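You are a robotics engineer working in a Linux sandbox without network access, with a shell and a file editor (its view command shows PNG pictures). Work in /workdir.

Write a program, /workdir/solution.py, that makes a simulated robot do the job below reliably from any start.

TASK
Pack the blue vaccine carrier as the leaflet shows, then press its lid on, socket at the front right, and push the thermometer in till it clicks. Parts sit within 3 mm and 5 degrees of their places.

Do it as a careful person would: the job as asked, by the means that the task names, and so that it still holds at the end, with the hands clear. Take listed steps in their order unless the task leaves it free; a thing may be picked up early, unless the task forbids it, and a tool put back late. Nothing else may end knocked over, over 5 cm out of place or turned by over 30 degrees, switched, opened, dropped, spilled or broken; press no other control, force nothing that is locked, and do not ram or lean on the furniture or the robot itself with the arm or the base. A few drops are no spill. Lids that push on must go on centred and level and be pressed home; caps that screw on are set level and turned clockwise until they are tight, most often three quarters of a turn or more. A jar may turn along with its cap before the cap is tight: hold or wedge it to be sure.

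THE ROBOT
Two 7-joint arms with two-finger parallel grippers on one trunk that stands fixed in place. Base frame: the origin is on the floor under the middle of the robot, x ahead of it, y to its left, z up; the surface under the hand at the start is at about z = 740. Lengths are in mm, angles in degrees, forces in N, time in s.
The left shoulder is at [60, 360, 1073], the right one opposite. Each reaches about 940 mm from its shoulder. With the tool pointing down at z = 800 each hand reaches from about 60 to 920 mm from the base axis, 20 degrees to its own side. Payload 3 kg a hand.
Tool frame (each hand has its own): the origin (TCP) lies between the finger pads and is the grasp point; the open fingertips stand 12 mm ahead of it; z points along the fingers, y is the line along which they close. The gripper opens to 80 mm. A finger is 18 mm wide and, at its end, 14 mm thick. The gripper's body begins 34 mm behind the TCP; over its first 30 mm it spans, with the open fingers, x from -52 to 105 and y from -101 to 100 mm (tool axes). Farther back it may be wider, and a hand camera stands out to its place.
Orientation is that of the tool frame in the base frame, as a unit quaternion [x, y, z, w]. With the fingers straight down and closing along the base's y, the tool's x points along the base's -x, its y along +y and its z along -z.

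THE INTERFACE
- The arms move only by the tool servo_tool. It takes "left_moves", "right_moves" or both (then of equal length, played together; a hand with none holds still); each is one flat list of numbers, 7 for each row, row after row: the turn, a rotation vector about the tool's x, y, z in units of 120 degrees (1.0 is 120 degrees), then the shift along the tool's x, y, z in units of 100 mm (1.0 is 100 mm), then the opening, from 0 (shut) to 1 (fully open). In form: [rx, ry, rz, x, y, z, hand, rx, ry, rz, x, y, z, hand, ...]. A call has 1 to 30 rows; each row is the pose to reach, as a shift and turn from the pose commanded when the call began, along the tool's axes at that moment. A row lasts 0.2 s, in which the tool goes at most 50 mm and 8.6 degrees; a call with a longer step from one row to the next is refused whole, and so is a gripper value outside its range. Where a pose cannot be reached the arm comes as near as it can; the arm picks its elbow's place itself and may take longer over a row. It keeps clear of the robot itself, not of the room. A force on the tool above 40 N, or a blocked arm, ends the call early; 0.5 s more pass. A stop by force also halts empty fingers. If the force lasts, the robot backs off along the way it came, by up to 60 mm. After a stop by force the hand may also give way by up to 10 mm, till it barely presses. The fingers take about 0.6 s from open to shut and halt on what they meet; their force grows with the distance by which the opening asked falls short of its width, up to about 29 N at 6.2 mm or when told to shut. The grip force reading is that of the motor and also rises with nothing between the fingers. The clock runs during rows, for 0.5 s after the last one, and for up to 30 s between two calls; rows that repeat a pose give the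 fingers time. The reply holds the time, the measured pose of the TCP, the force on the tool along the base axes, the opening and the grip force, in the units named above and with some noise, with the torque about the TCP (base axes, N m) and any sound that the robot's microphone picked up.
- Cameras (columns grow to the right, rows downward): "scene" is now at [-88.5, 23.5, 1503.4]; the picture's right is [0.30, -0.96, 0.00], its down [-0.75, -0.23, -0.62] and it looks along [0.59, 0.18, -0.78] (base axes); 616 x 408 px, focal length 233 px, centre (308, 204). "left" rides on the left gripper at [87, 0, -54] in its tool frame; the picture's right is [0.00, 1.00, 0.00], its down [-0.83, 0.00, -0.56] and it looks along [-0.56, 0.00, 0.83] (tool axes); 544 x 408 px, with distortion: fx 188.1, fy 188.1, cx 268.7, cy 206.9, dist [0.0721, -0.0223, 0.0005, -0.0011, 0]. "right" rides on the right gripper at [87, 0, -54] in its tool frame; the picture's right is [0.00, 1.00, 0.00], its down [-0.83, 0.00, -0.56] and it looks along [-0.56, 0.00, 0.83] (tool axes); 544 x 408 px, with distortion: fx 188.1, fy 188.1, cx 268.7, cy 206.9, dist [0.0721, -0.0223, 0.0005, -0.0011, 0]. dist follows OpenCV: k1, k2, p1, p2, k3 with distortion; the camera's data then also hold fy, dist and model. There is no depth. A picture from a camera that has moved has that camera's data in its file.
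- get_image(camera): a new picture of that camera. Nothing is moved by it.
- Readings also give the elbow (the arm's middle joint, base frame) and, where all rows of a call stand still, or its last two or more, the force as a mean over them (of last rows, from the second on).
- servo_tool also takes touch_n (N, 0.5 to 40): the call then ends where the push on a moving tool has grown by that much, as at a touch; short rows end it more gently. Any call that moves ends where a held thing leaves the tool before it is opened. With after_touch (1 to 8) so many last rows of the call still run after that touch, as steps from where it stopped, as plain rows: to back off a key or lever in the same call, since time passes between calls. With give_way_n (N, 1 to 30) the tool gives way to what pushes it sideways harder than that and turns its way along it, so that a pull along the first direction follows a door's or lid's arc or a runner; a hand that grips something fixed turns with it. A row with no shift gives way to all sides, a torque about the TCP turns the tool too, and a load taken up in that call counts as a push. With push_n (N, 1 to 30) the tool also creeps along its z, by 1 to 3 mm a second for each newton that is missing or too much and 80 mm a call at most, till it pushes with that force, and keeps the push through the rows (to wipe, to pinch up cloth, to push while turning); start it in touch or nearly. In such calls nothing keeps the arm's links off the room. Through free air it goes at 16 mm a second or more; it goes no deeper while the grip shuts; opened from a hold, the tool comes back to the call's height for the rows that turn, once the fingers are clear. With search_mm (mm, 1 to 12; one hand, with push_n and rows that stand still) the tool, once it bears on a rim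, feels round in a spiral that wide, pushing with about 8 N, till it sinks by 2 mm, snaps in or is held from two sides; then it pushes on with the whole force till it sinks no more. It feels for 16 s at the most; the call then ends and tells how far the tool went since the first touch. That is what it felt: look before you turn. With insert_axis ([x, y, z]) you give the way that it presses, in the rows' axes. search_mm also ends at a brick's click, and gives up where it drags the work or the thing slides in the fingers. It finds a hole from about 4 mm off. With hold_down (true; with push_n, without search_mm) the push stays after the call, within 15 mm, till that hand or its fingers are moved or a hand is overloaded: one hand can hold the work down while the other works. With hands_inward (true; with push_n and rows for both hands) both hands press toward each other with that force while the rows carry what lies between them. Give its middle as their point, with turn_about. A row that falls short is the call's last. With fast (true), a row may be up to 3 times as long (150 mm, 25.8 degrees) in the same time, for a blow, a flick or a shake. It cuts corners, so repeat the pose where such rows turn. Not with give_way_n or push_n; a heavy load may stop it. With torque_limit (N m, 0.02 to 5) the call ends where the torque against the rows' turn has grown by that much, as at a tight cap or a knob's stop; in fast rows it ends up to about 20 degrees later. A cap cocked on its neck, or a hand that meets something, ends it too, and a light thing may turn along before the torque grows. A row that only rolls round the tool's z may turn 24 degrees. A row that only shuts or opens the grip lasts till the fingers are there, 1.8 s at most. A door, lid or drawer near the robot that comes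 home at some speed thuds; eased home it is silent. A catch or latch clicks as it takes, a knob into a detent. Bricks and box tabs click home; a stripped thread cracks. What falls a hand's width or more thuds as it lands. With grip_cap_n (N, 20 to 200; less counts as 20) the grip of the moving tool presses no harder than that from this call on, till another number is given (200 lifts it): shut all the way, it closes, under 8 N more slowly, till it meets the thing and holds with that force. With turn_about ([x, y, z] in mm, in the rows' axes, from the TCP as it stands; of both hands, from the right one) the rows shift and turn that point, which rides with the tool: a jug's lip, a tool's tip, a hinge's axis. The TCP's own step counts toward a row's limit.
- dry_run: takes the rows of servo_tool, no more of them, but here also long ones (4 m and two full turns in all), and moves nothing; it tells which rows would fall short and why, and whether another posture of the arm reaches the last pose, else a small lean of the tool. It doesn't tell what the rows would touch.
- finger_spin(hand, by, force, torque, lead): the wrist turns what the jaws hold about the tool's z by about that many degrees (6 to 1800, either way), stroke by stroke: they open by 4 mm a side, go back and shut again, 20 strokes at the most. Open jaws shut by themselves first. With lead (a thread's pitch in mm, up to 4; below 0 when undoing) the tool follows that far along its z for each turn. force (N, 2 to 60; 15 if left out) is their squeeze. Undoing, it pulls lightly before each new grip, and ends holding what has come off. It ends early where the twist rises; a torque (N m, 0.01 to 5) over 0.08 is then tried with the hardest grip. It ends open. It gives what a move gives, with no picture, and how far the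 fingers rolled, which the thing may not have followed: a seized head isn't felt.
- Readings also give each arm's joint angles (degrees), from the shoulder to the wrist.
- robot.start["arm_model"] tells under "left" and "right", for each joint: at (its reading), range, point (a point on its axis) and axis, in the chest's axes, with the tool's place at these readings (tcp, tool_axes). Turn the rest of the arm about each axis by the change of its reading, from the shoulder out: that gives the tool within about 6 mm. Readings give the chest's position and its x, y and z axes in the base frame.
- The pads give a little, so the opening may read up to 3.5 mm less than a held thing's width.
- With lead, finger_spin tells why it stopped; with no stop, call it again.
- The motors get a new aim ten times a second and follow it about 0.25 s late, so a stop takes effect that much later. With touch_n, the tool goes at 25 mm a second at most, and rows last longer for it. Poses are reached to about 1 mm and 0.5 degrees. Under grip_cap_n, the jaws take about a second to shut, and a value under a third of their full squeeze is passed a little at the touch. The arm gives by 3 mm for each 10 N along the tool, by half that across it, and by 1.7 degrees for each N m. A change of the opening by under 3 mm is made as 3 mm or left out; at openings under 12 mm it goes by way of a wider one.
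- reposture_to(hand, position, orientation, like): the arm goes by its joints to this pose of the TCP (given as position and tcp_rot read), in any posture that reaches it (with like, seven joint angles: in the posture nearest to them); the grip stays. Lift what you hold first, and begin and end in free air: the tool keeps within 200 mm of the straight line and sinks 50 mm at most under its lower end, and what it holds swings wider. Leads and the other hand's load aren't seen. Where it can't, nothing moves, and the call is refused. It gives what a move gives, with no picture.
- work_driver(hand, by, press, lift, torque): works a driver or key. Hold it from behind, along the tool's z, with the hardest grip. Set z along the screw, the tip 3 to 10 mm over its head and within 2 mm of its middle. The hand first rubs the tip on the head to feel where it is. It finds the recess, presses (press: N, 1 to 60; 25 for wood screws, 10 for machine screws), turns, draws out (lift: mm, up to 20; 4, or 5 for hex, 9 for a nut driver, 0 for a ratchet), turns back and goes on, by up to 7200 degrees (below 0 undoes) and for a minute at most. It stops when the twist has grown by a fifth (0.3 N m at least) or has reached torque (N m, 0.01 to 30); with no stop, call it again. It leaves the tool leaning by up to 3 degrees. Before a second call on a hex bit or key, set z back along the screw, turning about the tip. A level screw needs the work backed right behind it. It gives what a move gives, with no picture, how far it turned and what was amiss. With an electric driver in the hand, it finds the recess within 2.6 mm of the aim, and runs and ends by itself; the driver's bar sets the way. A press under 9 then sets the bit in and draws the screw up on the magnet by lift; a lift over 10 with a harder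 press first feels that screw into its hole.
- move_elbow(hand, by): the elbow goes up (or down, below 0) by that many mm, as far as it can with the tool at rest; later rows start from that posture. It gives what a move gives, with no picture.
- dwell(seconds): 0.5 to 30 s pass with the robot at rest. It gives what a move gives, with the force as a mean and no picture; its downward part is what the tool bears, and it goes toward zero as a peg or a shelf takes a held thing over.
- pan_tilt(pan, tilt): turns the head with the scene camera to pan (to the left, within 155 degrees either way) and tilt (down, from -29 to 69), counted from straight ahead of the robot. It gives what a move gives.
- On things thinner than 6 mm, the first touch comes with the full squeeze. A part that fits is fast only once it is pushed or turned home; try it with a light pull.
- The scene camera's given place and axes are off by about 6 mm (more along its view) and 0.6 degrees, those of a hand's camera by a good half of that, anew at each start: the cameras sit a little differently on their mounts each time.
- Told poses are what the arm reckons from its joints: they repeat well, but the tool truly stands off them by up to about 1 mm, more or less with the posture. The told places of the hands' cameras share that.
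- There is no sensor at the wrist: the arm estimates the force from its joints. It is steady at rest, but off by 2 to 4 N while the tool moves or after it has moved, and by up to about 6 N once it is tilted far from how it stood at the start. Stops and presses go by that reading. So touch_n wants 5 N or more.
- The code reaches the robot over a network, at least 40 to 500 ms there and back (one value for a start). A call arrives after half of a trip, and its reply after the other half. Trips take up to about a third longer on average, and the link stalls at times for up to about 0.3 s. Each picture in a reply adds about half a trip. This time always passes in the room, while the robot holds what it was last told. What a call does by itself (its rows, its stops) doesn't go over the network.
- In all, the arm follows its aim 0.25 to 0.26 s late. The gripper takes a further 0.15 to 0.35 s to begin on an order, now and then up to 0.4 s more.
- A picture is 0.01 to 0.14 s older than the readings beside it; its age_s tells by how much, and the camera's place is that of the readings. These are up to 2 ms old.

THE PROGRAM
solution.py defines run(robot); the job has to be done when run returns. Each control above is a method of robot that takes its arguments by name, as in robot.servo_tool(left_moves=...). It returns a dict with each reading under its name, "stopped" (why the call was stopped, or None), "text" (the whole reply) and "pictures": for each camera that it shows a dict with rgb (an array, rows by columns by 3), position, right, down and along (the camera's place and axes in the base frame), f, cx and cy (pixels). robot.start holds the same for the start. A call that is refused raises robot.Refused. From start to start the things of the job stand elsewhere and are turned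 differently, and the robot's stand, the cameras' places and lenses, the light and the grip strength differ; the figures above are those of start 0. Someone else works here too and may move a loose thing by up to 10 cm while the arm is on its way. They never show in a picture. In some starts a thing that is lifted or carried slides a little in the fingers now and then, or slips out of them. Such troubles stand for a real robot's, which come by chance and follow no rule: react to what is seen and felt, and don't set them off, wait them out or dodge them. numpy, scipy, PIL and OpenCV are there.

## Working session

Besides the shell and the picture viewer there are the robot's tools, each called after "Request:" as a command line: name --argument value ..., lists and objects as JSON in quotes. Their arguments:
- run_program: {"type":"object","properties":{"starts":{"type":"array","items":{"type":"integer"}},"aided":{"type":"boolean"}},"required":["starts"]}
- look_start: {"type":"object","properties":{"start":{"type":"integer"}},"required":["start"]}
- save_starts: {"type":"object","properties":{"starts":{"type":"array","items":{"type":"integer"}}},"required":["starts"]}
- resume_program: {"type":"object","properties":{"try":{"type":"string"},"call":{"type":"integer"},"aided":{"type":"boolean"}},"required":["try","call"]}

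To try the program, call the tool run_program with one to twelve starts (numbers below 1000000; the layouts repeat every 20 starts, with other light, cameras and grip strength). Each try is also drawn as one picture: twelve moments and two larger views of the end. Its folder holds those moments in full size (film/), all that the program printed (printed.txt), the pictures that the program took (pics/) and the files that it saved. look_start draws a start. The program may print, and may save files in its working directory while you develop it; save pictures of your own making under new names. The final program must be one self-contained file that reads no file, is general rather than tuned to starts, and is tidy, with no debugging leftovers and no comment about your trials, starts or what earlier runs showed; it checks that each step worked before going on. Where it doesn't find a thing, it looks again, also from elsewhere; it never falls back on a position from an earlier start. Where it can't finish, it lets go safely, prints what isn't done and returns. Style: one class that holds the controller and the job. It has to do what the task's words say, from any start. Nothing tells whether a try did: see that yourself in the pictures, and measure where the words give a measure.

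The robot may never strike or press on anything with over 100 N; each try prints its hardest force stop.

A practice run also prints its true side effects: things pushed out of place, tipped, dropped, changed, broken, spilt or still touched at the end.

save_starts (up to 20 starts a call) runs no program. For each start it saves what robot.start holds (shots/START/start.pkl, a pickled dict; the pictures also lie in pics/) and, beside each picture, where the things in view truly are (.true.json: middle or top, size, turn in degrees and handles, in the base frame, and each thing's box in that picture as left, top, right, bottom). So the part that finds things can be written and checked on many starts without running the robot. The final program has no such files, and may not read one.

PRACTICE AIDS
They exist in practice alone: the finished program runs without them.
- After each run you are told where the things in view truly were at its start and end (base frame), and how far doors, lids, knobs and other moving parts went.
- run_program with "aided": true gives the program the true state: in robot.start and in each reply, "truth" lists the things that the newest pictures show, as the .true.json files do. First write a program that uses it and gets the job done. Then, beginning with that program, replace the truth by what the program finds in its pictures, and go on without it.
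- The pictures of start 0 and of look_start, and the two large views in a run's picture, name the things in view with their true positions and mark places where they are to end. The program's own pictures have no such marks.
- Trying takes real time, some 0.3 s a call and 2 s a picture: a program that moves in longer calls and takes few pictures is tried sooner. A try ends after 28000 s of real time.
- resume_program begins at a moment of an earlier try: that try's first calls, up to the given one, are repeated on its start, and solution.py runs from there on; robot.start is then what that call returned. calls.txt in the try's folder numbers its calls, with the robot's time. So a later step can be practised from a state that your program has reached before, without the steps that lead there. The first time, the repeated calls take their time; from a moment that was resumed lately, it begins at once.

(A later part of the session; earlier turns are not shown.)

```bash
cd /workdir && cat src/e_job.py
```

```text
# ---------------------------------------------------------------- the job

# The things in the leaflet's order.
NAMES = {'pack': 'ice pack', 'rack': 'vial rack', 'vial': 'vial', 'foam': 'foam pad', 'lid': 'lid',
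         'dial': 'thermometer'}
SIDES = {'left': 1, 'right': -1}
OTHER = {'left': 'right', 'right': 'left'}
USUAL_HAND = {'pack': 'left', 'lid': 'left', 'rack': 'right', 'vial': 'right', 'foam': 'right', 'dial': 'right'}

# Places in the carrier's frame (x away from the robot), as the leaflet shows them.
PLACES = {'pack': [upright(rot('z', yaw) @ (65.2, 0, 19.5), yaw) for yaw in (0, 90, 180, 270)],
          'rack': [upright((0, 0, 19.5))], 'vial': [upright((*cup, 24.5)) for cup in CUPS],
          'foam': [upright((0, 0, 108), 1)], 'lid': [upright((0, 0, 125))], 'dial': [upright((*SOCKET, 160.5))]}

# The things that click home, and the height of their tops.
PRESSED = {'lid': 64, 'dial': 29}

# Places on the lid where an ice pack can stand for a while.
ON_LID = [upright((60, 0, 32)), upright((-55, 30, 32)), upright((0, 78, 32), 90)]

# Height of the pads' middle over the foot, width between the pads, opening to come down with.
GRIPS = {'pack': (81, 20, 44), 'rack': (79, 18, 44), 'vial': (55, 21, 34), 'foam': (25, 24, 50),
         'lid': (53, 16, 44), 'dial': (23, 46, 66)}
FALLEN_GRIPS = {'pack': 83, 'vial': 53}

# The yaws, from its own, and the leans with which the hand may take a thing.
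YAWS = {'pack': (0, 180), 'lid': (90, 270), 'foam': (6, 96, 186, 276), 'others': range(0, 360, 15)}
PITCHES = {'vial': (0,), 'lid': (0,), 'dial': (0, -10, -20, -30, -41, 10, 20, 30), 'fallen': range(-50, 21, 5),
           'others': (0, -6, -12, -18, -24, -30, 8, 15)}

# How far above its seat a thing's foot enters the narrowest part of its way.
GATES = {'pack': 40, 'rack': 40, 'vial': 0, 'foam': 34, 'lid': 22, 'dial': 24}

# How far above its seat a thing may be let go, as the hand is too wide to enter the carrier.
DROPS = {'vial': 26, 'pack': 16, 'rack': 16}

# How far a held thing may have slid, along and about the tool's axes.
SLIDES = {'pack': (1.5, 0.5, 2, 1, 1.5, 4), 'rack': (1.5, 0.5, 2, 1, 2, 4), 'vial': (0.7, 0.4, 0.5, 0.4, 0.8, 0),
          'foam': (0.7, 0, 1, 0, 0.5, 0), 'lid': (1.5, 0.4, 1.5, 0.5, 1, 0.7), 'dial': (1.2, 0.3, 1.2, 1, 2, 0)}

# How well a thing's outlines have to fit for it to count as seen in its place.
PLAINLY_IN = {'pack': 0.2, 'rack': 0.25, 'vial': 0.42, 'foam': 0.42, 'dial': 0.25}

# Pairs of points to look at, in the carrier's frame, when searching the table.
LOOKOUTS = [('left', ((-120, 270), (10, 350))), ('right', ((-80, -290), (70, -370))),
            ('left', ((-190, 400), (70, 230))), ('right', ((-170, -410), (130, -250))),
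            ('left', ((-210, 110), (-180, -20))), ('right', ((-210, -160), (-180, -30)))]

SAFE_HEIGHT, RIM = 985.0, TABLE + 137

# How far the hand may go past the leftmost thing; the wall is beyond.
LEEWAY = 160


class Packer:
    """Finds the things with the hand cameras and packs the carrier, one checked step after another."""

    def __init__(self, robot):
        self.robot, self.state = robot, robot.start
        self.aim = {hand: self.measured(hand) for hand in SIDES}
        self.opening = dict.fromkeys(SIDES, 80.0)
        self.shoulder = {hand: np.add(self.state['arm_model'][hand]['point'][0], self.state['chest position'])
                         for hand in SIDES}
        self.camera = {hand: frame(apply(inv(self.aim[hand]), self.state['pictures'][hand]['position']),
                                   CAMERA[:3, :3]) for hand in SIDES}
        self.mount = {hand: np.eye(4) for hand in SIDES}
        self.carrier = None
        self.loose = {kind: [] for kind in NAMES}   # poses in the base frame
        self.packed = {kind: [] for kind in NAMES}  # poses in the carrier's frame
        self.vacated = []                           # where things have stood
        self.in_hand = None
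        self.left_end = 0.0
        self.searches = 0
        self.sounds = ''
        self.foam_grip = 17

    def note(self, *words):
        pass

    # ------------------------------------------------------------ moving the arms

    def measured(self, hand):
        return frame(self.state[hand + '_position'], Rotation.from_quat(self.state[hand + '_tcp_rot']).as_matrix())

    def wrist_yaw(self, hand, pose):
        """The tool's yaw, unwrapped within the wrist's range, and how far it is from that range's middle."""
        middle = heading(pose[:3, 3] - self.shoulder[hand]) - 45 * SIDES[hand]
        off = wrap(yaw_of(pose[:3, :3] @ DOWN) - middle)
        return middle + off, abs(off)

    def wrist(self, hand, pose):
        """About where the middle of the wrist is."""
        flange, along = apply(pose, (0, 0, -207)), pose[:3, 2]
        inward = np.cross(along, np.cross(self.shoulder[hand] - flange, along))
        return flange + 88 * inward / norm(inward)

    def strain(self, hand, pose):
        """0 for a comfortable pose, more near the arm's limits, infinite beyond them."""
        stretch, twist = norm(self.wrist(hand, pose) - self.shoulder[hand]), self.wrist_yaw(hand, pose)[1]
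        if not 198 < stretch < 702 or twist > 150:
            return np.inf
        crossing = max(0, 350 - norm((pose[:3, 3] - self.shoulder[OTHER[hand]])[:2]))
        return (max(0, stretch - 670) + 3 * max(0, 228 - stretch) + max(0, twist - 110) + crossing) / 10

    def between(self, hand, start, end, step, turn):
        """Poses along a straight line that eases in and out, turning the way that the wrist can."""
        yaws = np.array([self.wrist_yaw(hand, pose)[0] for pose in (start, end)])
        leans = np.array([turn_of(rot('z', -yaw) @ pose[:3, :3] @ DOWN) for yaw, pose in zip(yaws, (start, end))])
        shift, swing, lean = end[:3, 3] - start[:3, 3], yaws[1] - yaws[0], leans[1] - leans[0]
        count = int(1.3 * max(norm(shift) / step, (abs(swing) + norm(lean)) / turn)) + 1
        shares = np.arange(1, count + 1) / count
        return [frame(start[:3, 3] + k * shift, rot('z', yaws[0] + k * swing) @ spin(leans[0] + k * lean) @ DOWN)
                for k in shares - 0.3 * np.sin(2 * np.pi * shares) / (2 * np.pi)]

    def route(self, hand, stops, step, turn):
        return [pose for start, end in zip([self.aim[hand], *stops], stops)
                for pose in self.between(hand, start, end, step, turn)]

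    def rows(self, hand, poses):
        changes = [inv(self.aim[hand]) @ pose for pose in poses]
        return {hand + '_moves': [float(value) for change in changes for value in
                                  (*turn_of(change) / 120, *change[:3, 3] / 100, self.opening[hand] / 80)]}

    def play(self, hand, poses, **options):
        """Run through the poses; False if the arm stopped or fell short."""
        while poses:
            count = 1
            while count < min(30, len(poses)) and norm(turn_of(inv(self.aim[hand]) @ poses[count])) < 160:
                count += 1
            self.state = self.robot.servo_tool(**self.rows(hand, poses[:count]), **options)
            self.sounds += self.state.get('heard') or ''
            self.aim[hand], poses = poses[count - 1], poses[count:]
            actual = self.measured(hand)
            miss = inv(self.aim[hand]) @ actual
            if self.state['stopped'] or norm(miss[:3, 3]) > 5 or norm(turn_of(miss)) > 2:
                self.aim[hand] = actual if norm(turn_of(miss)) > 1 else frame(actual[:3, 3], self.aim[hand][:3, :3])
                return False
        return True

    def go(self, hand, *stops, step=48, **options):
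        return self.play(hand, self.route(hand, stops, step, 8) + [stops[-1]], **options)

    def travel(self, hand, end, height=SAFE_HEIGHT, step=48):
        """Up, over and down."""
        stops = [at_height(pose, height) for pose in (self.aim[hand], end) if pose[2, 3] < height - 1]
        return self.go(hand, *stops, end, step=step)

    def rise(self, hand, height=SAFE_HEIGHT):
        if self.aim[hand][2, 3] < height - 1:
            self.go(hand, at_height(self.aim[hand], height), step=25)

    def jaws(self, hand, opening):
        self.opening[hand] = opening
        self.play(hand, [self.aim[hand]] * 3)
        return self.state[hand + '_gripper_width']

    def reachable(self, hand, *stops):
        return 'fall short' not in self.robot.dry_run(**self.rows(hand, self.route(hand, stops, 500, 90)))['text']

    def straighten(self, hand):
        """Bring an arm whose elbow has swung far round back to its plain posture."""
        joints = self.state[hand + '_joint angles']
        if abs(joints[2]) < 55:
            return
        self.rise(hand, 1060)
        pose, side = self.aim[hand], SIDES[hand]
        bearing = heading(pose[:3, 3] - self.shoulder[hand])
        like = (-side * bearing, 0, 0, joints[3], 0, joints[5], side * (self.wrist_yaw(hand, pose)[0] - bearing))
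        with suppress(self.robot.Refused):
            self.state = self.robot.reposture_to(
                hand=hand, position=pose[:3, 3].tolist(), like=[float(angle) for angle in like],
                orientation=Rotation.from_matrix(pose[:3, :3]).as_quat().tolist())
            self.aim[hand] = self.measured(hand)

    def park(self, hand):
        """Take a hand out of the other one's way; False if it does not get there."""
        middle = 160 if self.carrier is None else self.carrier[1, 3]
        pose = tool((430, middle + 420, 1060) if hand == 'left' else (380, -680, 1060), -60 * SIDES[hand])
        for attempt in range(4):
            way = pose[:3, 3] - self.aim[hand][:3, 3]
            if norm(way) < 120:
                return True
            self.opening[hand] = 80
            self.rise(hand)
            if norm(way) > 400 or attempt:
                self.go(hand, frame(0.5 * way * (1, 1, 0)) @ self.aim[hand])
            self.travel(hand, pose, 1030)
            self.straighten(hand)
        return False

    def make_way_for(self, hand):
        if not self.park(OTHER[hand]):
            raise RuntimeError(f'the {OTHER[hand]} arm does not get out of the way')

    # ------------------------------------------------------------ looking

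    def snap(self, hand):
        """A view from where the hand is; the aim is drawn toward the pose that the arm has reached."""
        picture = self.robot.get_image(camera=hand)['pictures'][hand]
        view = make_view(picture, self.mount[hand], self.state[hand + '_gripper_width'])
        view.tcp = view.told @ inv(self.camera[hand])
        miss = inv(self.aim[hand]) @ view.tcp
        share = 1.0 if norm(miss[:3, 3]) > 1.5 else 0.4
        self.aim[hand] = self.aim[hand] @ nudge(share * np.r_[miss[:3, 3], turn_of(miss)])
        return view

    def look(self, hand, target, yaw, lean, distance, lowest=945.0):
        """A view of a point, from as near as the arm comes to the given direction (lean from straight down)."""
        pose = tool((0, 0, 0), yaw, lean - 34)
        eye = pose @ CAMERA
        pose[:3, 3] = target - distance * eye[:3, 2] - eye[:3, 3]
        pose[2, 3] = max(pose[2, 3], lowest)
        outward = (pose[:3, 3] - self.shoulder[hand]) * (1, 1, 0)
        for _ in range(20):
            if self.strain(hand, pose) > 1.5:
                eye = frame(10 * np.sign(450 - norm(outward)) * outward / norm(outward)) @ pose @ CAMERA
                sight = apply(inv(eye), target)
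                pose = eye @ frame(axes=spin(np.degrees(np.cross((0, 0, 1), sight / norm(sight))))) @ inv(CAMERA)
                pose[2, 3] = max(pose[2, 3], lowest)
        self.opening[hand] = 80
        self.travel(hand, pose, min(pose[2, 3], SAFE_HEIGHT))
        return self.snap(hand)

    def things(self, without=None):
        """Kinds and poses of all that is known, the carrier first."""
        known = [(kind, pose) for kind in NAMES for pose in self.loose[kind] if pose is not without]
        known += [(kind, self.carrier @ pose) for kind in NAMES for pose in self.packed[kind]]
        return [('carrier', self.carrier)] + known

    def find_carrier(self, hand):
        """Search for the carrier from one place after another."""
        self.make_way_for(hand)
        for x, y in ((520, 170), (620, 60), (440, 270), (440, 40), (650, 260)):
            view = self.look(hand, (x, y, RIM), 0, 15, 260, 1060)
            for pose, _ in search([view], 'carrier', (280, 880, -200, 500), (), RESTS['carrier'])[:2]:
                quality = fit([view], 'carrier', pose, (4, 4, 5, 1, 1, 2), reaches=(6, 3, 2, 2))[1]
                self.note('carrier?', quality, pose[:2, 3])
                if quality > CLEAR:
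                    self.carrier = upright((*pose[:2, 3], TABLE), wrap(yaw_of(pose), 90))
                    return True
        return False

    def calibrate_camera(self, hand):
        """Look at the carrier from five sides to learn how the hand's camera truly sits."""
        self.make_way_for(hand)
        target = self.carrier[:3, 3] + (0, 0, 120)
        bearing = heading(target - self.shoulder[hand])
        views = [self.look(hand, target, bearing - SIDES[hand] * turn, lean, distance) for turn, lean, distance in
                 ((-55, 15, 210), (0, 5, 170), (0, 38, 230), (55, 15, 210), (100, 30, 210))]
        mount, pose = calibrate(views, fit(views, 'carrier', self.carrier, (5, 5, 0, 0, 0, 2))[0])
        quality = fit(views, 'carrier', pose, (1, 1, 0, 0, 0, 0.5), reaches=(2, 2))[1]
        self.note('calibrated', hand, quality, mount[:3, 3], turn_of(mount))
        if quality > 0.45:
            self.mount[hand], self.carrier = mount, pose
        self.straighten(hand)
        return quality > 0.45

    def follow_carrier(self, view, cover=()):
        """Renew the carrier's pose from a view of it; once the lid is on, from the lid."""
        kind, place = ('lid', self.packed['lid'][0]) if self.packed['lid'] else ('carrier', np.eye(4))
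        inside = [thing for thing in self.things()[1:] if thing[0] != kind] + list(cover)
        guess = at_height(self.carrier, TABLE) @ place
        pose, quality = refit(view, kind, guess, (4, 4, 0.3, 0, 0, 1.5), inside)
        self.note('follow', kind, quality, (pose - self.carrier @ place)[:3, 3])
        if quality < 0.33:
            x, y = guess[:2, 3]
            found = search([view], kind, (x - 270, x + 270, y - 270, y + 270), cover, [(0, guess[2, 3])])
            if not found or found[0][1] < 0.4:
                return False
            pose = upright(found[0][0][:3, 3], yaw_of(guess) + wrap(yaw_of(found[0][0]) - yaw_of(guess), PERIOD[kind]))
        self.carrier = pose @ inv(place)
        return True

    def follow_rack(self, view, cover):
        """Refine the carrier's pose by the rack in it, so that the places for the vials lie on the cups."""
        place = PLACES['rack'][0]
        others = [thing for thing in self.things() if thing[0] != 'rack'] + cover
        pose, quality = fit([view], 'rack', at_height(self.carrier, TABLE) @ place, (1, 1, 0, 0, 0, 1), others,
                            reaches=(4, 2.5, 2, 2), stress=0)
< truncated lines 280-465 >
...        if plan:
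                return plan
        return None

    def carry_height(self, plan):
        """Where the tool is when the foot of what it holds clears the carrier and all that is on it."""
        put = plan.goal @ inv(plan.held)
        return max((TABLE + 200 if self.packed['lid'] else RIM + 15) + put[2, 3] - plan.goal[2, 3], RIM + 75)

    # ------------------------------------------------------------ taking and placing

    def approach(self, plan):
        """Bring the open fingers round a thing, looking at it on the way; its pose, or None if it is not there."""
        hand, kind = plan.hand, plan.kind
        others, grasp = self.things(plan.pose), inv(plan.held)
        turns = PERIOD[kind] > 1 or tilt_of(plan.pose) > 10
        self.opening[hand] = 80
        if not self.travel(hand, raised(plan.pose @ grasp, 70)):
            return None
        above = self.snap(hand)
        pose, quality = fit([above], kind, plan.pose, (4, 4, 1, 0, 0, 3 * turns), others)
        self.note('above', kind, quality, pose)
        if quality < CLEAR or norm((pose - plan.pose)[:3, 3]) > 10:
            return None
        self.opening[hand] = GRIPS[kind][2]
        self.go(hand, raised(pose @ grasp, 25))
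        self.go(hand, pose @ grasp, step=6, touch_n=8)
        close = self.snap(hand)
        pose, _ = fit([above, close], kind, pose, (2, 2, 2, 1, 1, 2 * turns), others, reaches=(3, 2.5, 2, 2))
        level = min((TABLE, TRAY), key=lambda z: abs(z - pose[2, 3]))
        if kind != 'dial' and abs(level - pose[2, 3]) < 2.5 and tilt_of(pose) < 1.5:
            pose = upright((*pose[:2, 3], level), yaw_of(pose))
            pose, _ = fit([above, close], kind, pose, (2, 2, 0, 0, 0, 2 * turns), others, reaches=(3, 2, 2))
        stress = 0.5 if tilt_of(pose) < 60 else 0
        quality = fit([close], kind, pose, (1, 1, 1, 0, 0, 1), others, reaches=(2, 2), stress=stress)[1]
        miss = (pose @ grasp - close.tcp)[:3, 3]
        self.note('close', kind, quality, pose, miss)
        if quality < 0.2 or norm(miss) > 6:
            return None
        if norm(miss) > 1.5:
            self.go(hand, frame((pose @ grasp)[:3, 3], self.aim[hand][:3, :3]), step=3, touch_n=8)
        return pose

    def take(self, plan):
        """Grip a thing and reckon how the pads have centred it; False if it is not where it was last seen."""
        hand, kind = plan.hand, plan.kind
        height, width, _ = GRIPS[kind]
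        pose = self.approach(plan)
        if pose is None:
            return False
        gripped = self.jaws(hand, self.foam_grip if kind == 'foam' else 0)
        self.note('gripped', gripped)
        if not (0.3 if kind == 'foam' else 0.8) * width < gripped < width + 3:
            return False
        held = inv(self.measured(hand)) @ pose
        held = frame(axes=spin(np.degrees(np.cross(held[:3, 2], held[:3, 2] * (1, 0, 1))))) @ held
        held[1, 3] -= apply(held, (0, 0, height))[1]
        self.loose[kind] = [other for other in self.loose[kind] if other is not plan.pose]
        plan.pose, plan.held, self.in_hand = pose, held, plan
        return True

    def holds(self, plan):
        width = GRIPS[plan.kind][1]
        return 0.3 * width < self.state[plan.hand + '_gripper_width'] < width + 3 \
            and 'left the tool' not in (self.state['stopped'] or '')

    def see_held(self, plan, view):
        """Renew how the thing sits in the fingers; gives its pose as seen. The foam is squeezed out of shape."""
        pivot = view.tcp
        if plan.kind == 'foam':
            pivot = pivot @ np.diag([1, min(1.0, (self.state[plan.hand + '_gripper_width'] + 1.1) / 24), 1, 1])
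        pose, quality = refit(view, plan.kind, pivot @ plan.held, SLIDES[plan.kind], [('carrier', self.carrier)], pivot)
        self.note('held', plan.kind, quality, view.tcp @ inv(pivot) @ pose, (inv(pivot) @ pose - plan.held)[:3, 3], turn_of(inv(pivot) @ pose @ inv(plan.held)))
        if quality > 0.2:
            plan.held = inv(pivot) @ pose
        return pose

    def align(self, plan):
        """See how the thing sits in the fingers and where the carrier is; the tool's pose for the goal, or None."""
        view = self.snap(plan.hand)
        cover = [(plan.kind, self.see_held(plan, view))]
        if plan.place is not None:
            if plan.kind != 'lid' and view.tcp[2, 3] > RIM and not self.follow_carrier(view, cover):
                return None
            if plan.kind == 'vial':
                self.follow_rack(view, cover)
            plan.goal = self.carrier @ plan.place
        goal = plan.goal
        if PERIOD[plan.kind] == 1 and tilt_of(goal) < 10:
            goal = upright(goal[:3, 3], yaw_of(self.aim[plan.hand] @ plan.held))
        return raised(goal, plan.drop) @ inv(plan.held)

    def settle(self, plan):
        """Shift the hand sideways till the foot of what it holds stands right over the goal."""
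        for _ in range(4):
            miss = (plan.goal - self.measured(plan.hand) @ plan.held)[:3, 3] * (1, 1, 0)
            self.note('settle', miss)
            if norm(miss) < 0.4:
                return
            self.play(plan.hand, [frame(0.8 * miss) @ self.aim[plan.hand]] * 2)

    def lower(self, plan):
        """Bring the held thing down to its goal; False if it met something on the way."""
        hand, kind = plan.hand, plan.kind
        for _ in range(4):
            before = plan.held
            put = self.align(plan)
            if put is None or not self.go(hand, at_height(put, self.aim[hand][2, 3]), step=20):
                return False
            if norm((plan.held - before)[:3, 3]) < 2 and norm(turn_of(plan.held @ inv(before))) < 1.5:
                break
        near_enough = 4 if tilt_of(plan.goal) < 10 else 12
        if not self.go(hand, raised(put, max(0, GATES[kind] - plan.drop)), step=6, touch_n=7):
            self.note('met', self.measured(hand)[2, 3] - put[2, 3], self.state['stopped'])
            return plan.place is None and self.measured(hand)[2, 3] - put[2, 3] < near_enough and self.holds(plan)
        if plan.place is not None:
            self.settle(plan)
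            if kind == 'vial':
                self.align(plan)
                self.settle(plan)
                return self.holds(plan)
        put = at_height(self.aim[hand], put[2, 3])
        if kind in PRESSED and plan.place is not None:
            return self.press(plan, put)
        self.go(hand, put, step=4, touch_n=7)
        short = self.measured(hand)[2, 3] - put[2, 3]
        self.note('lowered', short, self.state['stopped'])
        return short < near_enough and self.holds(plan)

    def push(self, hand, **options):
        """Push straight down, firmly."""
        self.play(hand, [self.aim[hand]] * 15, push_n=30, insert_axis=(-self.aim[hand][2, :3]).tolist(), **options)
        self.aim[hand] = self.measured(hand)

    def press(self, plan, put):
        """Set the lid or the thermometer on its seat and push it home; False if it does not click."""
        hand, clicks = plan.hand, self.sounds.count('snap')
        self.go(hand, raised(put, -2), step=4, touch_n=8)
        short = self.measured(hand)[2, 3] - put[2, 3]
        self.note('touched', short, self.state['stopped'], self.state.get('heard'))
        if self.holds(plan) and short < (7 if plan.kind == 'lid' else 12):
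            self.push(hand)
        elif self.holds(plan) and plan.kind == 'dial' and short < 22:
            self.push(hand, search_mm=5)
        self.note('pressed', self.measured(hand)[2, 3] - put[2, 3], self.state['stopped'], self.state.get('heard'), self.state[hand + '_force'])
        return self.sounds.count('snap') > clicks

    def push_home(self, kind):
        """Push on the lid's handle or on the thermometer with the shut fingers."""
        top = apply(self.carrier @ self.packed[kind][0], (0, 0, PRESSED[kind] + 12))
        hand, pose = min(((hand, tool(top, heading(top - self.shoulder[hand]))) for hand in SIDES),
                         key=lambda choice: self.strain(*choice))
        self.make_way_for(hand)
        self.opening[hand] = 0
        self.travel(hand, raised(pose, 20))
        self.go(hand, raised(pose, -3), step=4, touch_n=8)
        self.push(hand)
        self.note('secured', kind, self.measured(hand)[2, 3] - pose[2, 3], self.sounds)
        self.rise(hand)

    def latched(self):
        """Whether the lid and the thermometer were both heard to click, and not to come loose again."""
        return self.sounds.count('snap') - self.sounds.count('pop') >= len(PRESSED)

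    def set_down(self, hand):
        """Lower what the hand holds onto whatever is below it."""
        self.go(hand, at_height(self.aim[hand], TRAY + 15), step=6, touch_n=7)

    def let_go(self, plan):
        self.jaws(plan.hand, GRIPS[plan.kind][1] + 10)
        self.in_hand = None
        self.rise(plan.hand, max(RIM + 30, self.aim[plan.hand][2, 3] + 50))

    def carry(self, plan):
        """Lift the held thing out from among its neighbours and bring it over its goal."""
        hand, height = plan.hand, self.carry_height(plan)
        if self.aim[hand][2, 3] < height - 1 and not self.go(hand, at_height(self.aim[hand], height), step=12):
            return False
        return self.go(hand, at_height(plan.goal @ inv(plan.held), height), step=30) and self.holds(plan)

    def deliver(self, plan):
        """Set the held thing down as planned or, if it will not go in, back where it was; False if it got lost."""
        tries = 1 if plan.kind == 'foam' else 3
        for attempt in range(tries + 2):
            if attempt == tries:
                plan.goal, plan.place, plan.drop = plan.pose, None, 0
            if self.carry(plan) and self.lower(plan):
                return True
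            if not self.holds(plan):
                return False
        self.set_down(plan.hand)
        return False

    # ------------------------------------------------------------ the steps and their checks

    def sits(self, view, kind, place):
        """A thing's pose in the carrier's frame if the view shows it in this place, else None."""
        goal = self.carrier @ place
        pose, quality = refit(view, kind, goal, (2, 2, 1, 0.5, 0.5, 2 * (PERIOD[kind] > 1)), self.things(),
                              stress=0.3 if kind == 'rack' else 0.9)
        miss = inv(goal) @ pose
        self.note('check', kind, quality, pose, miss[:3, 3], turn_of(miss))
        if quality > PLAINLY_IN[kind] and norm(miss[:3, 3]) < 3.5 and norm(turn_of(miss)) < 5:
            return inv(self.carrier) @ pose
        return None

    def take_stock(self, hand, kind):
        """Look into the carrier and count the things of a kind that sit in their places as packed."""
        if kind == 'lid':
            self.packed[kind] = list(PLACES[kind])
            if self.look_into_carrier(hand) is None:
                self.packed[kind] = []
            return bool(self.packed[kind])
        before = len(self.packed[kind])
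        for yaw in (None, heading(self.carrier[:3, 3] - self.shoulder[hand]) - 25 * SIDES[hand]):
            view = self.look_into_carrier(hand, yaw)
            if view is not None:
                poses = [self.sits(view, kind, place) for place in self.open_places(kind)]
                self.packed[kind] += [pose for pose in poses if pose is not None]
            if len(self.packed[kind]) > before:
                return True
        return False

    def move(self, plan):
        """Carry out a plan and see where the thing has ended."""
        hand, kind = plan.hand, plan.kind
        if kind == 'lid':
            self.look_into_carrier(hand, yaw_of(plan.goal @ inv(plan.held) @ frame(axes=DOWN)))
        if not self.take(plan):
            self.note('not taken', self.state['stopped'])
            self.jaws(hand, GRIPS[kind][2])
            self.rise(hand)
            self.find_near(hand, kind, plan.pose)
            return
        delivered = self.deliver(plan)
        left_at = self.aim[hand] @ plan.held
        if kind == 'foam' and not delivered:
            self.foam_grip = max(self.foam_grip - 2, 11)
        self.note('let go', delivered, self.state['stopped'])
        self.let_go(plan)
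        if tilt_of(plan.pose) < 3 and abs(plan.pose[2, 3] - TRAY) < 5:
            self.vacated.append((kind, upright(plan.pose[:3, 3], yaw_of(plan.pose))))
        may_sit = self.at_carrier(left_at) and (delivered or kind not in PRESSED)
        if not (may_sit and self.take_stock(hand, kind)):
            self.find_near(hand, kind, left_at)

    def pack(self, kind):
        """Get all things of a kind into their places; False if that does not succeed."""
        for _ in range(6 + 2 * COUNT[kind]):
            if not self.loose[kind]:
                self.find(kind, fallen=True)
            plan = self.choose(kind)
            if plan is None:
                self.loose[kind] = []
                continue
            self.note('plan', kind, plan.hand, plan.cost, plan.drop, plan.place is not None, plan.pose[:3, 3])
            self.move(plan)
            self.straighten(plan.hand)
            if len(self.packed[kind]) == COUNT[kind]:
                return True
        return False

    def get_ready(self):
        for _ in range(3):
            if self.find_carrier('left') and all(self.calibrate_camera(hand) for hand in SIDES):
                return True
        return False

    def work(self):
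        """Do the steps in the leaflet's order, as far as they succeed."""
        if not self.get_ready():
            raise RuntimeError('the carrier is not to be seen')
        for kind in NAMES:
            if kind == 'pack':
                self.find('lid', 'pack')
            elif kind == 'rack':
                self.find('rack', 'vial', 'foam', 'dial')
            elif kind == 'dial' and self.loose[kind]:
                self.find_near(USUAL_HAND[kind], kind, self.loose[kind][0])
            if not self.pack(kind):
                raise RuntimeError(f'the {NAMES[kind]} is not to be found or does not go in')
        for kind in 2 * list(PRESSED):
            if not self.latched():
                self.push_home(kind)
        if not self.latched():
            raise RuntimeError('the lid or the thermometer does not stay latched')

    def run(self):
        try:
            self.work()
            print('The carrier is packed and shut, and the thermometer is in its socket.')
        except (RuntimeError, self.robot.Refused) as trouble:
            undone = [f'{COUNT[kind] - len(self.packed[kind])} x {name}' for kind, name in NAMES.items()
                      if len(self.packed[kind]) < COUNT[kind]]
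            print(f'Stopped, as {trouble}. Not in place: {", ".join(undone) or "nothing else"}.')
        if self.in_hand:
            self.set_down(self.in_hand.hand)
            self.let_go(self.in_hand)
        for hand in SIDES:
            self.park(hand)


def run(robot):
    Packer(robot).run()
```

```bash
cd /workdir && sed -n 275,470p src/e_job.py
```

```text
        """Refine the carrier's pose by the rack in it, so that the places for the vials lie on the cups."""
        place = PLACES['rack'][0]
        others = [thing for thing in self.things() if thing[0] != 'rack'] + cover
        pose, quality = fit([view], 'rack', at_height(self.carrier, TABLE) @ place, (1, 1, 0, 0, 0, 1), others,
                            reaches=(4, 2.5, 2, 2), stress=0)
        self.note('cups', 'rack', quality, pose, (pose - self.carrier @ place)[:3, 3])
        if quality > 0.3:
            self.carrier = pose @ inv(place)

    def look_into_carrier(self, hand, yaw=None):
        """A view of the carrier from above in which it was found again, or None."""
        yaw = self.wrist_yaw(hand, self.aim[hand])[0] if yaw is None else yaw
        top = 165 if self.packed['lid'] else 120
        for turn, distance in ((0, 190), (35, 260), (-35, 300)):
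            facing = heading(self.carrier[:3, 3] - self.shoulder[hand]) + turn if turn else yaw
            view = self.look(hand, self.carrier[:3, 3] + (0, 0, top), facing, 10, distance, 975)
            if self.follow_carrier(view):
                return view
        return None

    def find(self, *kinds, fallen=False):
        """Look for the things of these kinds that are not packed yet, from one lookout after another."""
        found = {kind: [] for kind in kinds}
        for kind in kinds:
            self.loose[kind] = []
        yaw, lean = ((0, 18), (25, 28), (-25, 12))[self.searches % 3]
        self.searches += 1
        for hand, targets in sorted(LOOKOUTS, key=lambda lookout: lookout[0] != USUAL_HAND[kinds[0]]):
            self.make_way_for(hand)
            points = apply(self.carrier, [(*target, 30) for target in targets])
            views = [self.look(hand, point, yaw, lean, 300) for point in points]
            for kind in kinds:
                wanted = COUNT[kind] - len(self.packed[kind])
                if len(self.loose[kind]) < wanted:
                    self.loose[kind] = []
                    found[kind] = distinct(kind, found[kind] + self.spot(views, kind, points.mean(0), 325, fallen))
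                    self.loose[kind] = [pose for pose, _ in found[kind][:wanted]]
            self.straighten(hand)
            if all(len(self.loose[kind]) + len(self.packed[kind]) == COUNT[kind] for kind in kinds):
                return

    def find_near(self, hand, kind, pose):
        """Look closely, from two sides and if need be from two more, for a thing that was at about this pose."""
        self.make_way_for(hand)
        point = np.append(pose[:2, 3], TRAY + 30)
        bearing = heading(point - self.shoulder[hand]) - 15 * SIDES[hand]
        views = [self.look(hand, point, bearing + turn, 22, 220) for turn in (-35, 35)]
        self.loose[kind] = [other for other in self.loose[kind] if norm((other - pose)[:2, 3]) > 130]
        wanted = COUNT[kind] - len(self.packed[kind]) - len(self.loose[kind])
        found = self.spot(views, kind, point, 150)
        if len(found) < wanted:
            views += [self.look(hand, point, bearing + turn * SIDES[hand], -10, 260) for turn in (25, -90)]
            others = self.things() + [(kind, other) for other, _ in found]
            for lift in (0, 20):
                there = fit(views, kind, raised(pose, lift), (5, 5, 5, 4, 4, 4), others, reaches=(20, 10, 5, 2.5, 2, 2))
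                self.note('there?', kind, there[1], there[0])
                if there[1] > 0.45:
                    found.append(there)
            found = distinct(kind, found + self.spot(views, kind, point, 200, fallen=True))
        self.loose[kind] += [other for other, _ in found[:wanted]]

    def spot(self, views, kind, point, reach, fallen=False):
        """The things of a kind, other than the known ones, that the views show clearly within reach of a point."""
        x, y = point[:2]
        area = (max(x - reach, 150), min(x + reach, self.carrier[0, 3] + 330), y - reach, y + reach)
        results = search(views, kind, area, self.things(), RESTS[kind])
        if fallen and kind in FALLEN:
            others = self.things() + [(kind, pose) for pose, quality in results if quality > 0.55]
            area = (area[0], max(area[0] + 50, min(area[1], self.carrier[0, 3] + 200)), *area[2:])
            results = distinct(kind, results + search(views, kind, area, others, FALLEN[kind], play=1))
        self.note('search', kind, [(pose[:2, 3].round(), round(tilt_of(pose)), round(q, 2)) for pose, q in results[:6] if q > 0.3])
        return [(pose, quality) for pose, quality in results if quality > CLEAR and not self.at_carrier(pose)]

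    def at_carrier(self, pose):
        return np.abs(apply(inv(self.carrier), pose[:3, 3])[:2]).max() < 105

    # ------------------------------------------------------------ planning a move

    def open_places(self, kind):
        return [place for place in PLACES[kind]
                if all(norm(place[:2, 3] - pose[:2, 3]) > 15 for pose in self.packed[kind])]

    def room(self, heights, hand, pose, points):
        """How far the hand, given by some points, and the wrist stay above the things and short of the wall."""
        points = np.vstack([apply(pose, points), WRIST + self.wrist(hand, pose)])
        return headroom(heights, points) if points[:, 1].max() < self.left_end + LEEWAY else -np.inf

    def grasps(self, kind, pose, things):
        """Hands and tool poses that take a thing without touching other things, with the strain on the arm."""
        height, _, opening = GRIPS[kind]
        heights, points = height_map(things, 5), hand_points(opening)
        middle, pitches = apply(pose, (0, 0, height)), PITCHES.get(kind, PITCHES['others'])
        yaws = yaw_of(pose) + np.array(YAWS.get(kind, YAWS['others']))
        if tilt_of(pose) > 10:
            yaws = heading(pose[:3, 2]) + np.array([0, 180])
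            if kind in FALLEN:
                middle, pitches = apply(raised(pose, 3), (0, 0, FALLEN_GRIPS[kind])), PITCHES['fallen']
        for hand, yaw, pitch in product(SIDES, yaws, pitches):
            pick = tool(middle, yaw, pitch) @ frame((0, 0, -3))
            strain = max(self.strain(hand, raised(pick, lift)) for lift in (0, 50, 130))
            if strain < np.inf and pick[:3, 2] @ pose[:3, 2] < 0.27 and self.room(heights, hand, pick, points) > 2:
                yield hand, pick, strain

    def plans(self, kind, pose, goals, things):
        """Ways to take a thing and set it down at one of the goals without touching other things, the best first."""
        heights, points = height_map(things, 2), hand_points(GRIPS[kind][1] + 10)
        plans, rated = [], {}
        for (hand, pick, strain), goal, turn in product(self.grasps(kind, pose, things), goals,
                                                        range(0, 360, max(PERIOD[kind], 15))):
            held = inv(pick) @ pose
            put = goal @ upright((0, 0, 0), turn) @ inv(held)
            key = (hand, *np.round(put[:3, 3]), *np.round(put[:3, 0], 2))
            if put[2, 2] > -0.6:
                continue
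            if key not in rated:
                effort = max(self.strain(hand, raised(put, lift)) for lift in (0, 130))
                drop = max(0, 1.5 - self.room(heights, hand, put, points)) if effort < np.inf else 0
                if kind == 'vial' and drop < np.inf:
                    eye, cup = raised(put @ CAMERA, drop)[:3, 3], apply(goal, [(0, 0, 25)])
                    effort += 5 * any(hidden(eye, cup, *thing, 4.0)[0] for thing in things)
                rated[key] = effort, drop
            effort, drop = rated[key]
            if effort == np.inf or drop > DROPS.get(kind, 0) * self.at_carrier(goal):
                continue
            first, second = self.wrist_yaw(hand, pick)[0], self.wrist_yaw(hand, put)[0]
            cost = (strain + effort + drop / 4 + tilt_of(put @ frame(axes=DOWN)) / 12 + abs(first - second) / 90
                    + (abs(first) + abs(second)) / 240 + 3 * (hand != USUAL_HAND[kind]))
            plans.append(SimpleNamespace(cost=cost, kind=kind, hand=hand, pose=pose, held=held, goal=put @ held,
                                         drop=drop, place=None))
        return sorted(plans, key=lambda plan: plan.cost)

    def first_reachable(self, plans):
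        """The best of the plans whose way the arm can follow, or None."""
        refused = []
        for plan in sorted(plans, key=lambda plan: plan.cost):
            pick, put = plan.pose @ inv(plan.held), raised(plan.goal, plan.drop) @ inv(plan.held)
            if len(refused) > 30 or any(hand == plan.hand and np.allclose(pose, end, atol=0.1)
                                        for hand, pose in refused for end in (pick, put)):
                continue
            self.make_way_for(plan.hand)
            height = self.carry_height(plan)
            way = [at_height(pick, SAFE_HEIGHT), pick, at_height(pick, height), at_height(put, height), put]
            if self.reachable(plan.hand, *way):
                return plan
            refused.append((plan.hand, put if self.reachable(plan.hand, *way[:3]) else pick))
            self.note('not reachable', plan.hand, 'put' if refused[-1][1] is put else 'pick', refused[-1][1][:3, 3], refused[-1][1][:3, 2])
        return None

    def spare_places(self, kind, things, lying=False):
        """Poses in which a thing of this kind can stand or lie for a while; what rolls needs a wide place."""
        hosts = ['rack', 'foam'] * (PERIOD[kind] == 1) + [kind] * (PERIOD[kind] > 1 or kind == 'vial' and not lying)
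        places = [pose for host, pose in self.vacated if host in hosts]
        if lying:
            places = [place @ upright((0, 0, 13), turn) @ frame((-35, 0, 0), rot('y', 90))
                      for place in places for turn in range(0, 360, 45)]
        elif kind == 'pack':
            places += [lid @ place for lid in self.loose['lid'] for place in ON_LID]
        heights = height_map(things, 3)
        return [place for place in places if headroom(heights, apply(place, np.vstack(SOLIDS[kind]))) > -5]

    def detours(self, kind, pose, places, goals):
        """Plans that bring a thing to one of these places, rated together with its way on from there to a goal."""
        things, onward, plans = self.things(pose), {}, []
        for plan in self.plans(kind, pose, places, things):
            key = tuple(np.round(apply(plan.goal, (0, 0, 50)) / 20))
            if key not in onward and len(onward) < 30:
                onward[key] = self.first_reachable(self.plans(kind, plan.goal, goals, things)[:4])
            if onward.get(key):
                plan.cost += onward[key].cost
                plans.append(plan)
        return plans

    def choose(self, kind):
        """A plan straight into the carrier or, if there is none, to a spare place that is on the way.

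        A fallen thing is stood up there; if that cannot be done as it lies, it is first laid another way round.
        """
        self.left_end = max(self.left_end, *(pose[1, 3] for _, pose in self.things()))
        goals = [self.carrier @ place for place in self.open_places(kind)]
        plan = self.first_reachable([plan for pose in self.loose[kind] if not self.at_carrier(pose)
                                     for plan in self.plans(kind, pose, goals, self.things(pose))[:6]])
        if plan:
            plan.place = inv(self.carrier) @ plan.goal
            return plan
        for pose in self.loose[kind]:
            standing = self.spare_places(kind, self.things(pose))
            plan = self.first_reachable(self.detours(kind, pose, standing, goals))
            if not plan and kind in FALLEN and tilt_of(pose) > 10:
                lying = self.spare_places(kind, self.things(pose), lying=True)
                plan = self.first_reachable(self.detours(kind, pose, lying, standing))
            if plan:
                return plan
        return None

    def carry_height(self, plan):
        """Where the tool is when the foot of what it holds clears the carrier and all that is on it."""
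```

```bash
cd /workdir && cat src/z_dev.py build.py exp.py ev.sh; ls runs | tail -20; ls runs/021_start66 | head -20
```

```text
# ---- development wrapper (not in the final program)
import pickle, sys, time
np.set_printoptions(precision=1, suppress=True, linewidth=200)
TNAMES={'insulated carrier':'carrier','ice pack':'pack','vial rack':'rack','vaccine vial':'vial','foam pad':'foam','carrier lid':'lid','dial thermometer':'dial'}
HALF={'pack':43,'rack':41,'vial':27,'foam':16,'lid':32,'dial':14.5,'carrier':68.5}
class Spy:
    def __init__(s,robot): s.r=robot; s.last=None; s.log=open('log.txt','w'); s.arm=open('arm.txt','w')
    def __getattr__(s,k): return getattr(s.r,k)
    def get_image(s,**kw): s.last=s.r.get_image(**kw); return s.last
    def servo_tool(s,**kw):
        r=s.r.servo_tool(**kw)
        if r.get('heard') or (r['stopped'] and 'changed by as much' not in r['stopped']): print(f"   [{r['clock']:.0f}] EVENT",r.get('heard'),(r['stopped'] or '')[:150],r[('left' if 'left_moves' in kw else 'right')+'_position'],file=s.log,flush=True)
        h='left' if 'left_moves' in kw else 'right'; print(f"{r['clock']:.1f} {h} tcp",np.round(r[h+'_position']),'elbow',np.round(r[h+'_elbow']),'j',np.round(r[h+'_joint angles']),sys._getframe(2).f_code.co_name,sys._getframe(3).f_code.co_name,sys._getframe(4).f_code.co_name,file=s.arm,flush=True)
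        return r
    def reposture_to(s,**kw):
        try: r=s.r.reposture_to(**kw)
        except s.r.Refused as e: print('REFUSED',str(e)[:200],file=s.log,flush=True); raise
        h=kw['hand']; print(f"{r['clock']:.1f} {h} tcp",np.round(r[h+'_position']),'elbow',np.round(r[h+'_elbow']),'j',np.round(r[h+'_joint angles']),'REPOSTURE',r['stopped'],file=s.arm,flush=True); return r
class Dev(Packer):
    n=0
    def snap(s,hand):
        v=super().snap(hand); r=s.robot.last; f=sys._getframe(1); tag=f.f_code.co_name
        if tag=='look': tag=f.f_back.f_code.co_name; tag=f.f_back.f_back.f_code.co_name if tag.startswith('<') else tag
        if 'plan' in f.f_locals: tag=f.f_locals['plan'].kind+'_'+(tag if tag!='approach' else 'at' if 'above' in f.f_locals else 'pre')
        p=dict(r['pictures'][hand]); p.update(truth=r.get('truth',[]),tag=tag,hand=hand,tcp=v.tcp,width=s.state[hand+'_gripper_width'],mount=s.mount[hand],carrier=s.carrier,things=s.things() if s.carrier is not None else [])
        if 'plan' in f.f_locals: p['plan']=dict(vars(f.f_locals['plan']))
        p['rgb']=cv2.imencode('.png',p['rgb'])[1]; s.n+=1; pickle.dump(p,open(f'p{s.n:03d}_{tag}.pkl','wb')); return v
    def note(s,*words):
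        out=[]; kind=next((w for w in words if isinstance(w,str) and w in HALF),None)
        for w in words:
            if isinstance(w,np.ndarray) and w.shape==(4,4):
                c=apply(w,(0,0,HALF[kind])); ts=[t for t in s.robot.last.get('truth',[]) if TNAMES.get(t['name'])==kind]
                if ts:
                    t=min(ts,key=lambda t:norm(t['centre']-c)); w=f"err{c-t['centre']} yaw {wrap(yaw_of(w)-t['yaw']-90,PERIOD[kind]) if PERIOD[kind]>1 else 0:.1f} tilt {tilt_of(w):.0f}/{t['tilt']}"
                else: w=f'at{c} tilt {tilt_of(w):.0f}'
            elif isinstance(w,float): w=round(float(w),2)
            elif isinstance(w,str): w=w[:60]
            out.append(str(w).replace('array',''))
        print(f"[{s.state['clock']:.0f}] p{s.n}",*out,file=s.robot.log,flush=True)
    def let_go(s,plan):
        if plan.kind=='vial' and plan.place is not None:
            r=s.robot.get_image(camera=plan.hand); v=[t for t in r.get('truth',[]) if t['name']=='vaccine vial']; k=[t for t in r.get('truth',[]) if t['name']=='vial rack']
            if v and k:
                t=min(v,key=lambda t:norm(np.array(t['centre'])-s.aim[plan.hand][:3,3])); cups=apply(upright(k[0]['centre'],yaw_of(s.carrier)),[(*c,0) for c in CUPS]); c=min(cups,key=lambda c:norm(c[:2]-t['centre'][:2]))
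                d=np.array(t['centre'])-c; s.note('RELEASE tool',(d*(1,1,0))@s.aim[plan.hand][:3,:3],'z',t['centre'][2],'tilt',t['tilt'],'tcp z',s.state[plan.hand+'_position'][2],'yaw',round(yaw_of(s.aim[plan.hand]@frame(axes=DOWN))))
        super().let_go(plan)
    tipped=0
    def carry(s,plan):
        if plan.kind==SAB and s.tipped<2 and tilt_of(plan.pose)<5 and plan.place is not None and len(s.packed[SAB])==2*s.tipped:
            s.tipped+=1; h=plan.hand; rng=np.random.default_rng(int(s.state['clock']*10)); sign=rng.choice([-1,1])
            s.go(h,raised(s.aim[h],25),step=12); t=s.aim[h]@frame(axes=rot('y',sign*(22 if SAB=='pack' else 35)))
            if SAB=='vial': t=frame(t[:3,3],rot('z',rng.uniform(-30,30))@t[:3,:3])
            s.go(h,t); s.go(h,raised(t,-15),step=6,touch_n=6); s.jaws(h,44); s.play(h,[s.aim[h]]*3); s.state['stopped']='TIPPED: the held thing left the tool'; s.note('TIPPED',sign); return False
        return super().carry(plan)
    def pack(s,kind):
        if SAB=='vial' and kind=='pack': s.packed[kind]=list(PLACES[kind]); return True
        if SAB=='pop':
            if kind not in PRESSED: return True
            ok=super().pack(kind); s.sounds+='pop'*(kind=='dial'); return ok
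        if SAB and list(NAMES).index(kind)>list(NAMES).index(SAB): raise RuntimeError('the test is over')
        return super().pack(kind)
def run(robot):
    t=time.process_time(); d=Dev(Spy(robot)); d.run(); print('clock',d.state['clock'],'pictures',d.n,'cpu',round(time.process_time()-t))
import sys,glob
parts=[f for f in sorted(glob.glob('/workdir/src/*.py')) if 'z_dev' not in f]
s=''.join(open(f).read() for f in parts)
sab=next((a[4:] for a in sys.argv if a.startswith('sab=')),None)
if 'final' in sys.argv:
    s=s.replace("    def note(self, *words):\n        pass\n\n","")
    s=''.join(l for l in s.splitlines(True) if not l.lstrip().startswith('self.note('))
    assert 'note' not in s
else: s+=f'\nSAB={sab!r}\n'+open('/workdir/src/z_dev.py').read()
open('/workdir/solution.py','w').write(s); compile(s,'solution.py','exec'); print(len(s.splitlines()),'lines')
# python3 exp.py body.py : solution.py = sources + a small experiment
import sys,glob
s=''.join(open(f).read() for f in sorted(glob.glob('/workdir/src/*.py')) if 'z_dev' not in f)
s+='''
np.set_printoptions(precision=1,suppress=True,linewidth=200)
class X(Packer):
    def __init__(s,robot):
        s.robot,s.state=robot,robot.start; s.aim={h:s.measured(h) for h in SIDES}; s.opening={'left':80.,'right':80.}
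        s.shoulder={'left':np.array([60,360,1073.]),'right':np.array([60,-360,1073.])}
    def tell(s,hand,word,*names):
        st=s.state; r=s.robot.get_image(camera=hand)
        print(word,np.array(st[hand+'_position']),'F',st[hand+'_force'],st.get('heard'),(st['stopped'] or '')[:50],[(t['centre'],t['tilt']) for t in r.get('truth',[]) if t['name'] in names])
'''+open(sys.argv[1]).read()
open('/workdir/solution.py','w').write(s)
#!/bin/bash
# anomalies in a run
for d in runs/$1_*; do echo "== $d"; grep -E "EVENT|REFUSED| met |let go False|not taken|not reach|lowered ([4-9]|[1-9][0-9])" $d/log.txt | grep -v "EVENT snap" | sed -e 's/; the commanded pose is now the measured one//' -e 's/stopped in row/row/' -e 's/(the readings are from after the stop)//' | cut -c1-150 | uniq | head -${2:-12}; done
019_start32
019_start33
019_start34
019_start36
019_start37
019_start39
020_start43
020_start59
021_start60
021_start61
021_start62
021_start63
021_start64
021_start65
021_start66
021_start67
021_start68
021_start69
021_start70
021_start71
arm.txt
calls.txt
film.png
log.txt
p001_find_carrier.pkl
p002_calibrate_camera.pkl
p003_calibrate_camera.pkl
p004_calibrate_camera.pkl
p005_calibrate_camera.pkl
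p006_calibrate_camera.pkl
p007_find_carrier.pkl
p008_calibrate_camera.pkl
p009_calibrate_camera.pkl
p010_calibrate_camera.pkl
p011_calibrate_camera.pkl
p012_calibrate_camera.pkl
p013_calibrate_camera.pkl
p014_calibrate_camera.pkl
p015_calibrate_camera.pkl
p016_calibrate_camera.pkl
Run 021 (60-71): 10/12; 66 pack slipped over lid & fell; 70 vial lay in rack; 61,71 40N stops at pack pick
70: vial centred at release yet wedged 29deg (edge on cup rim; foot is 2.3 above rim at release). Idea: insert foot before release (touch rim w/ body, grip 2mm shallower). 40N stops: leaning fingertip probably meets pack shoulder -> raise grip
```

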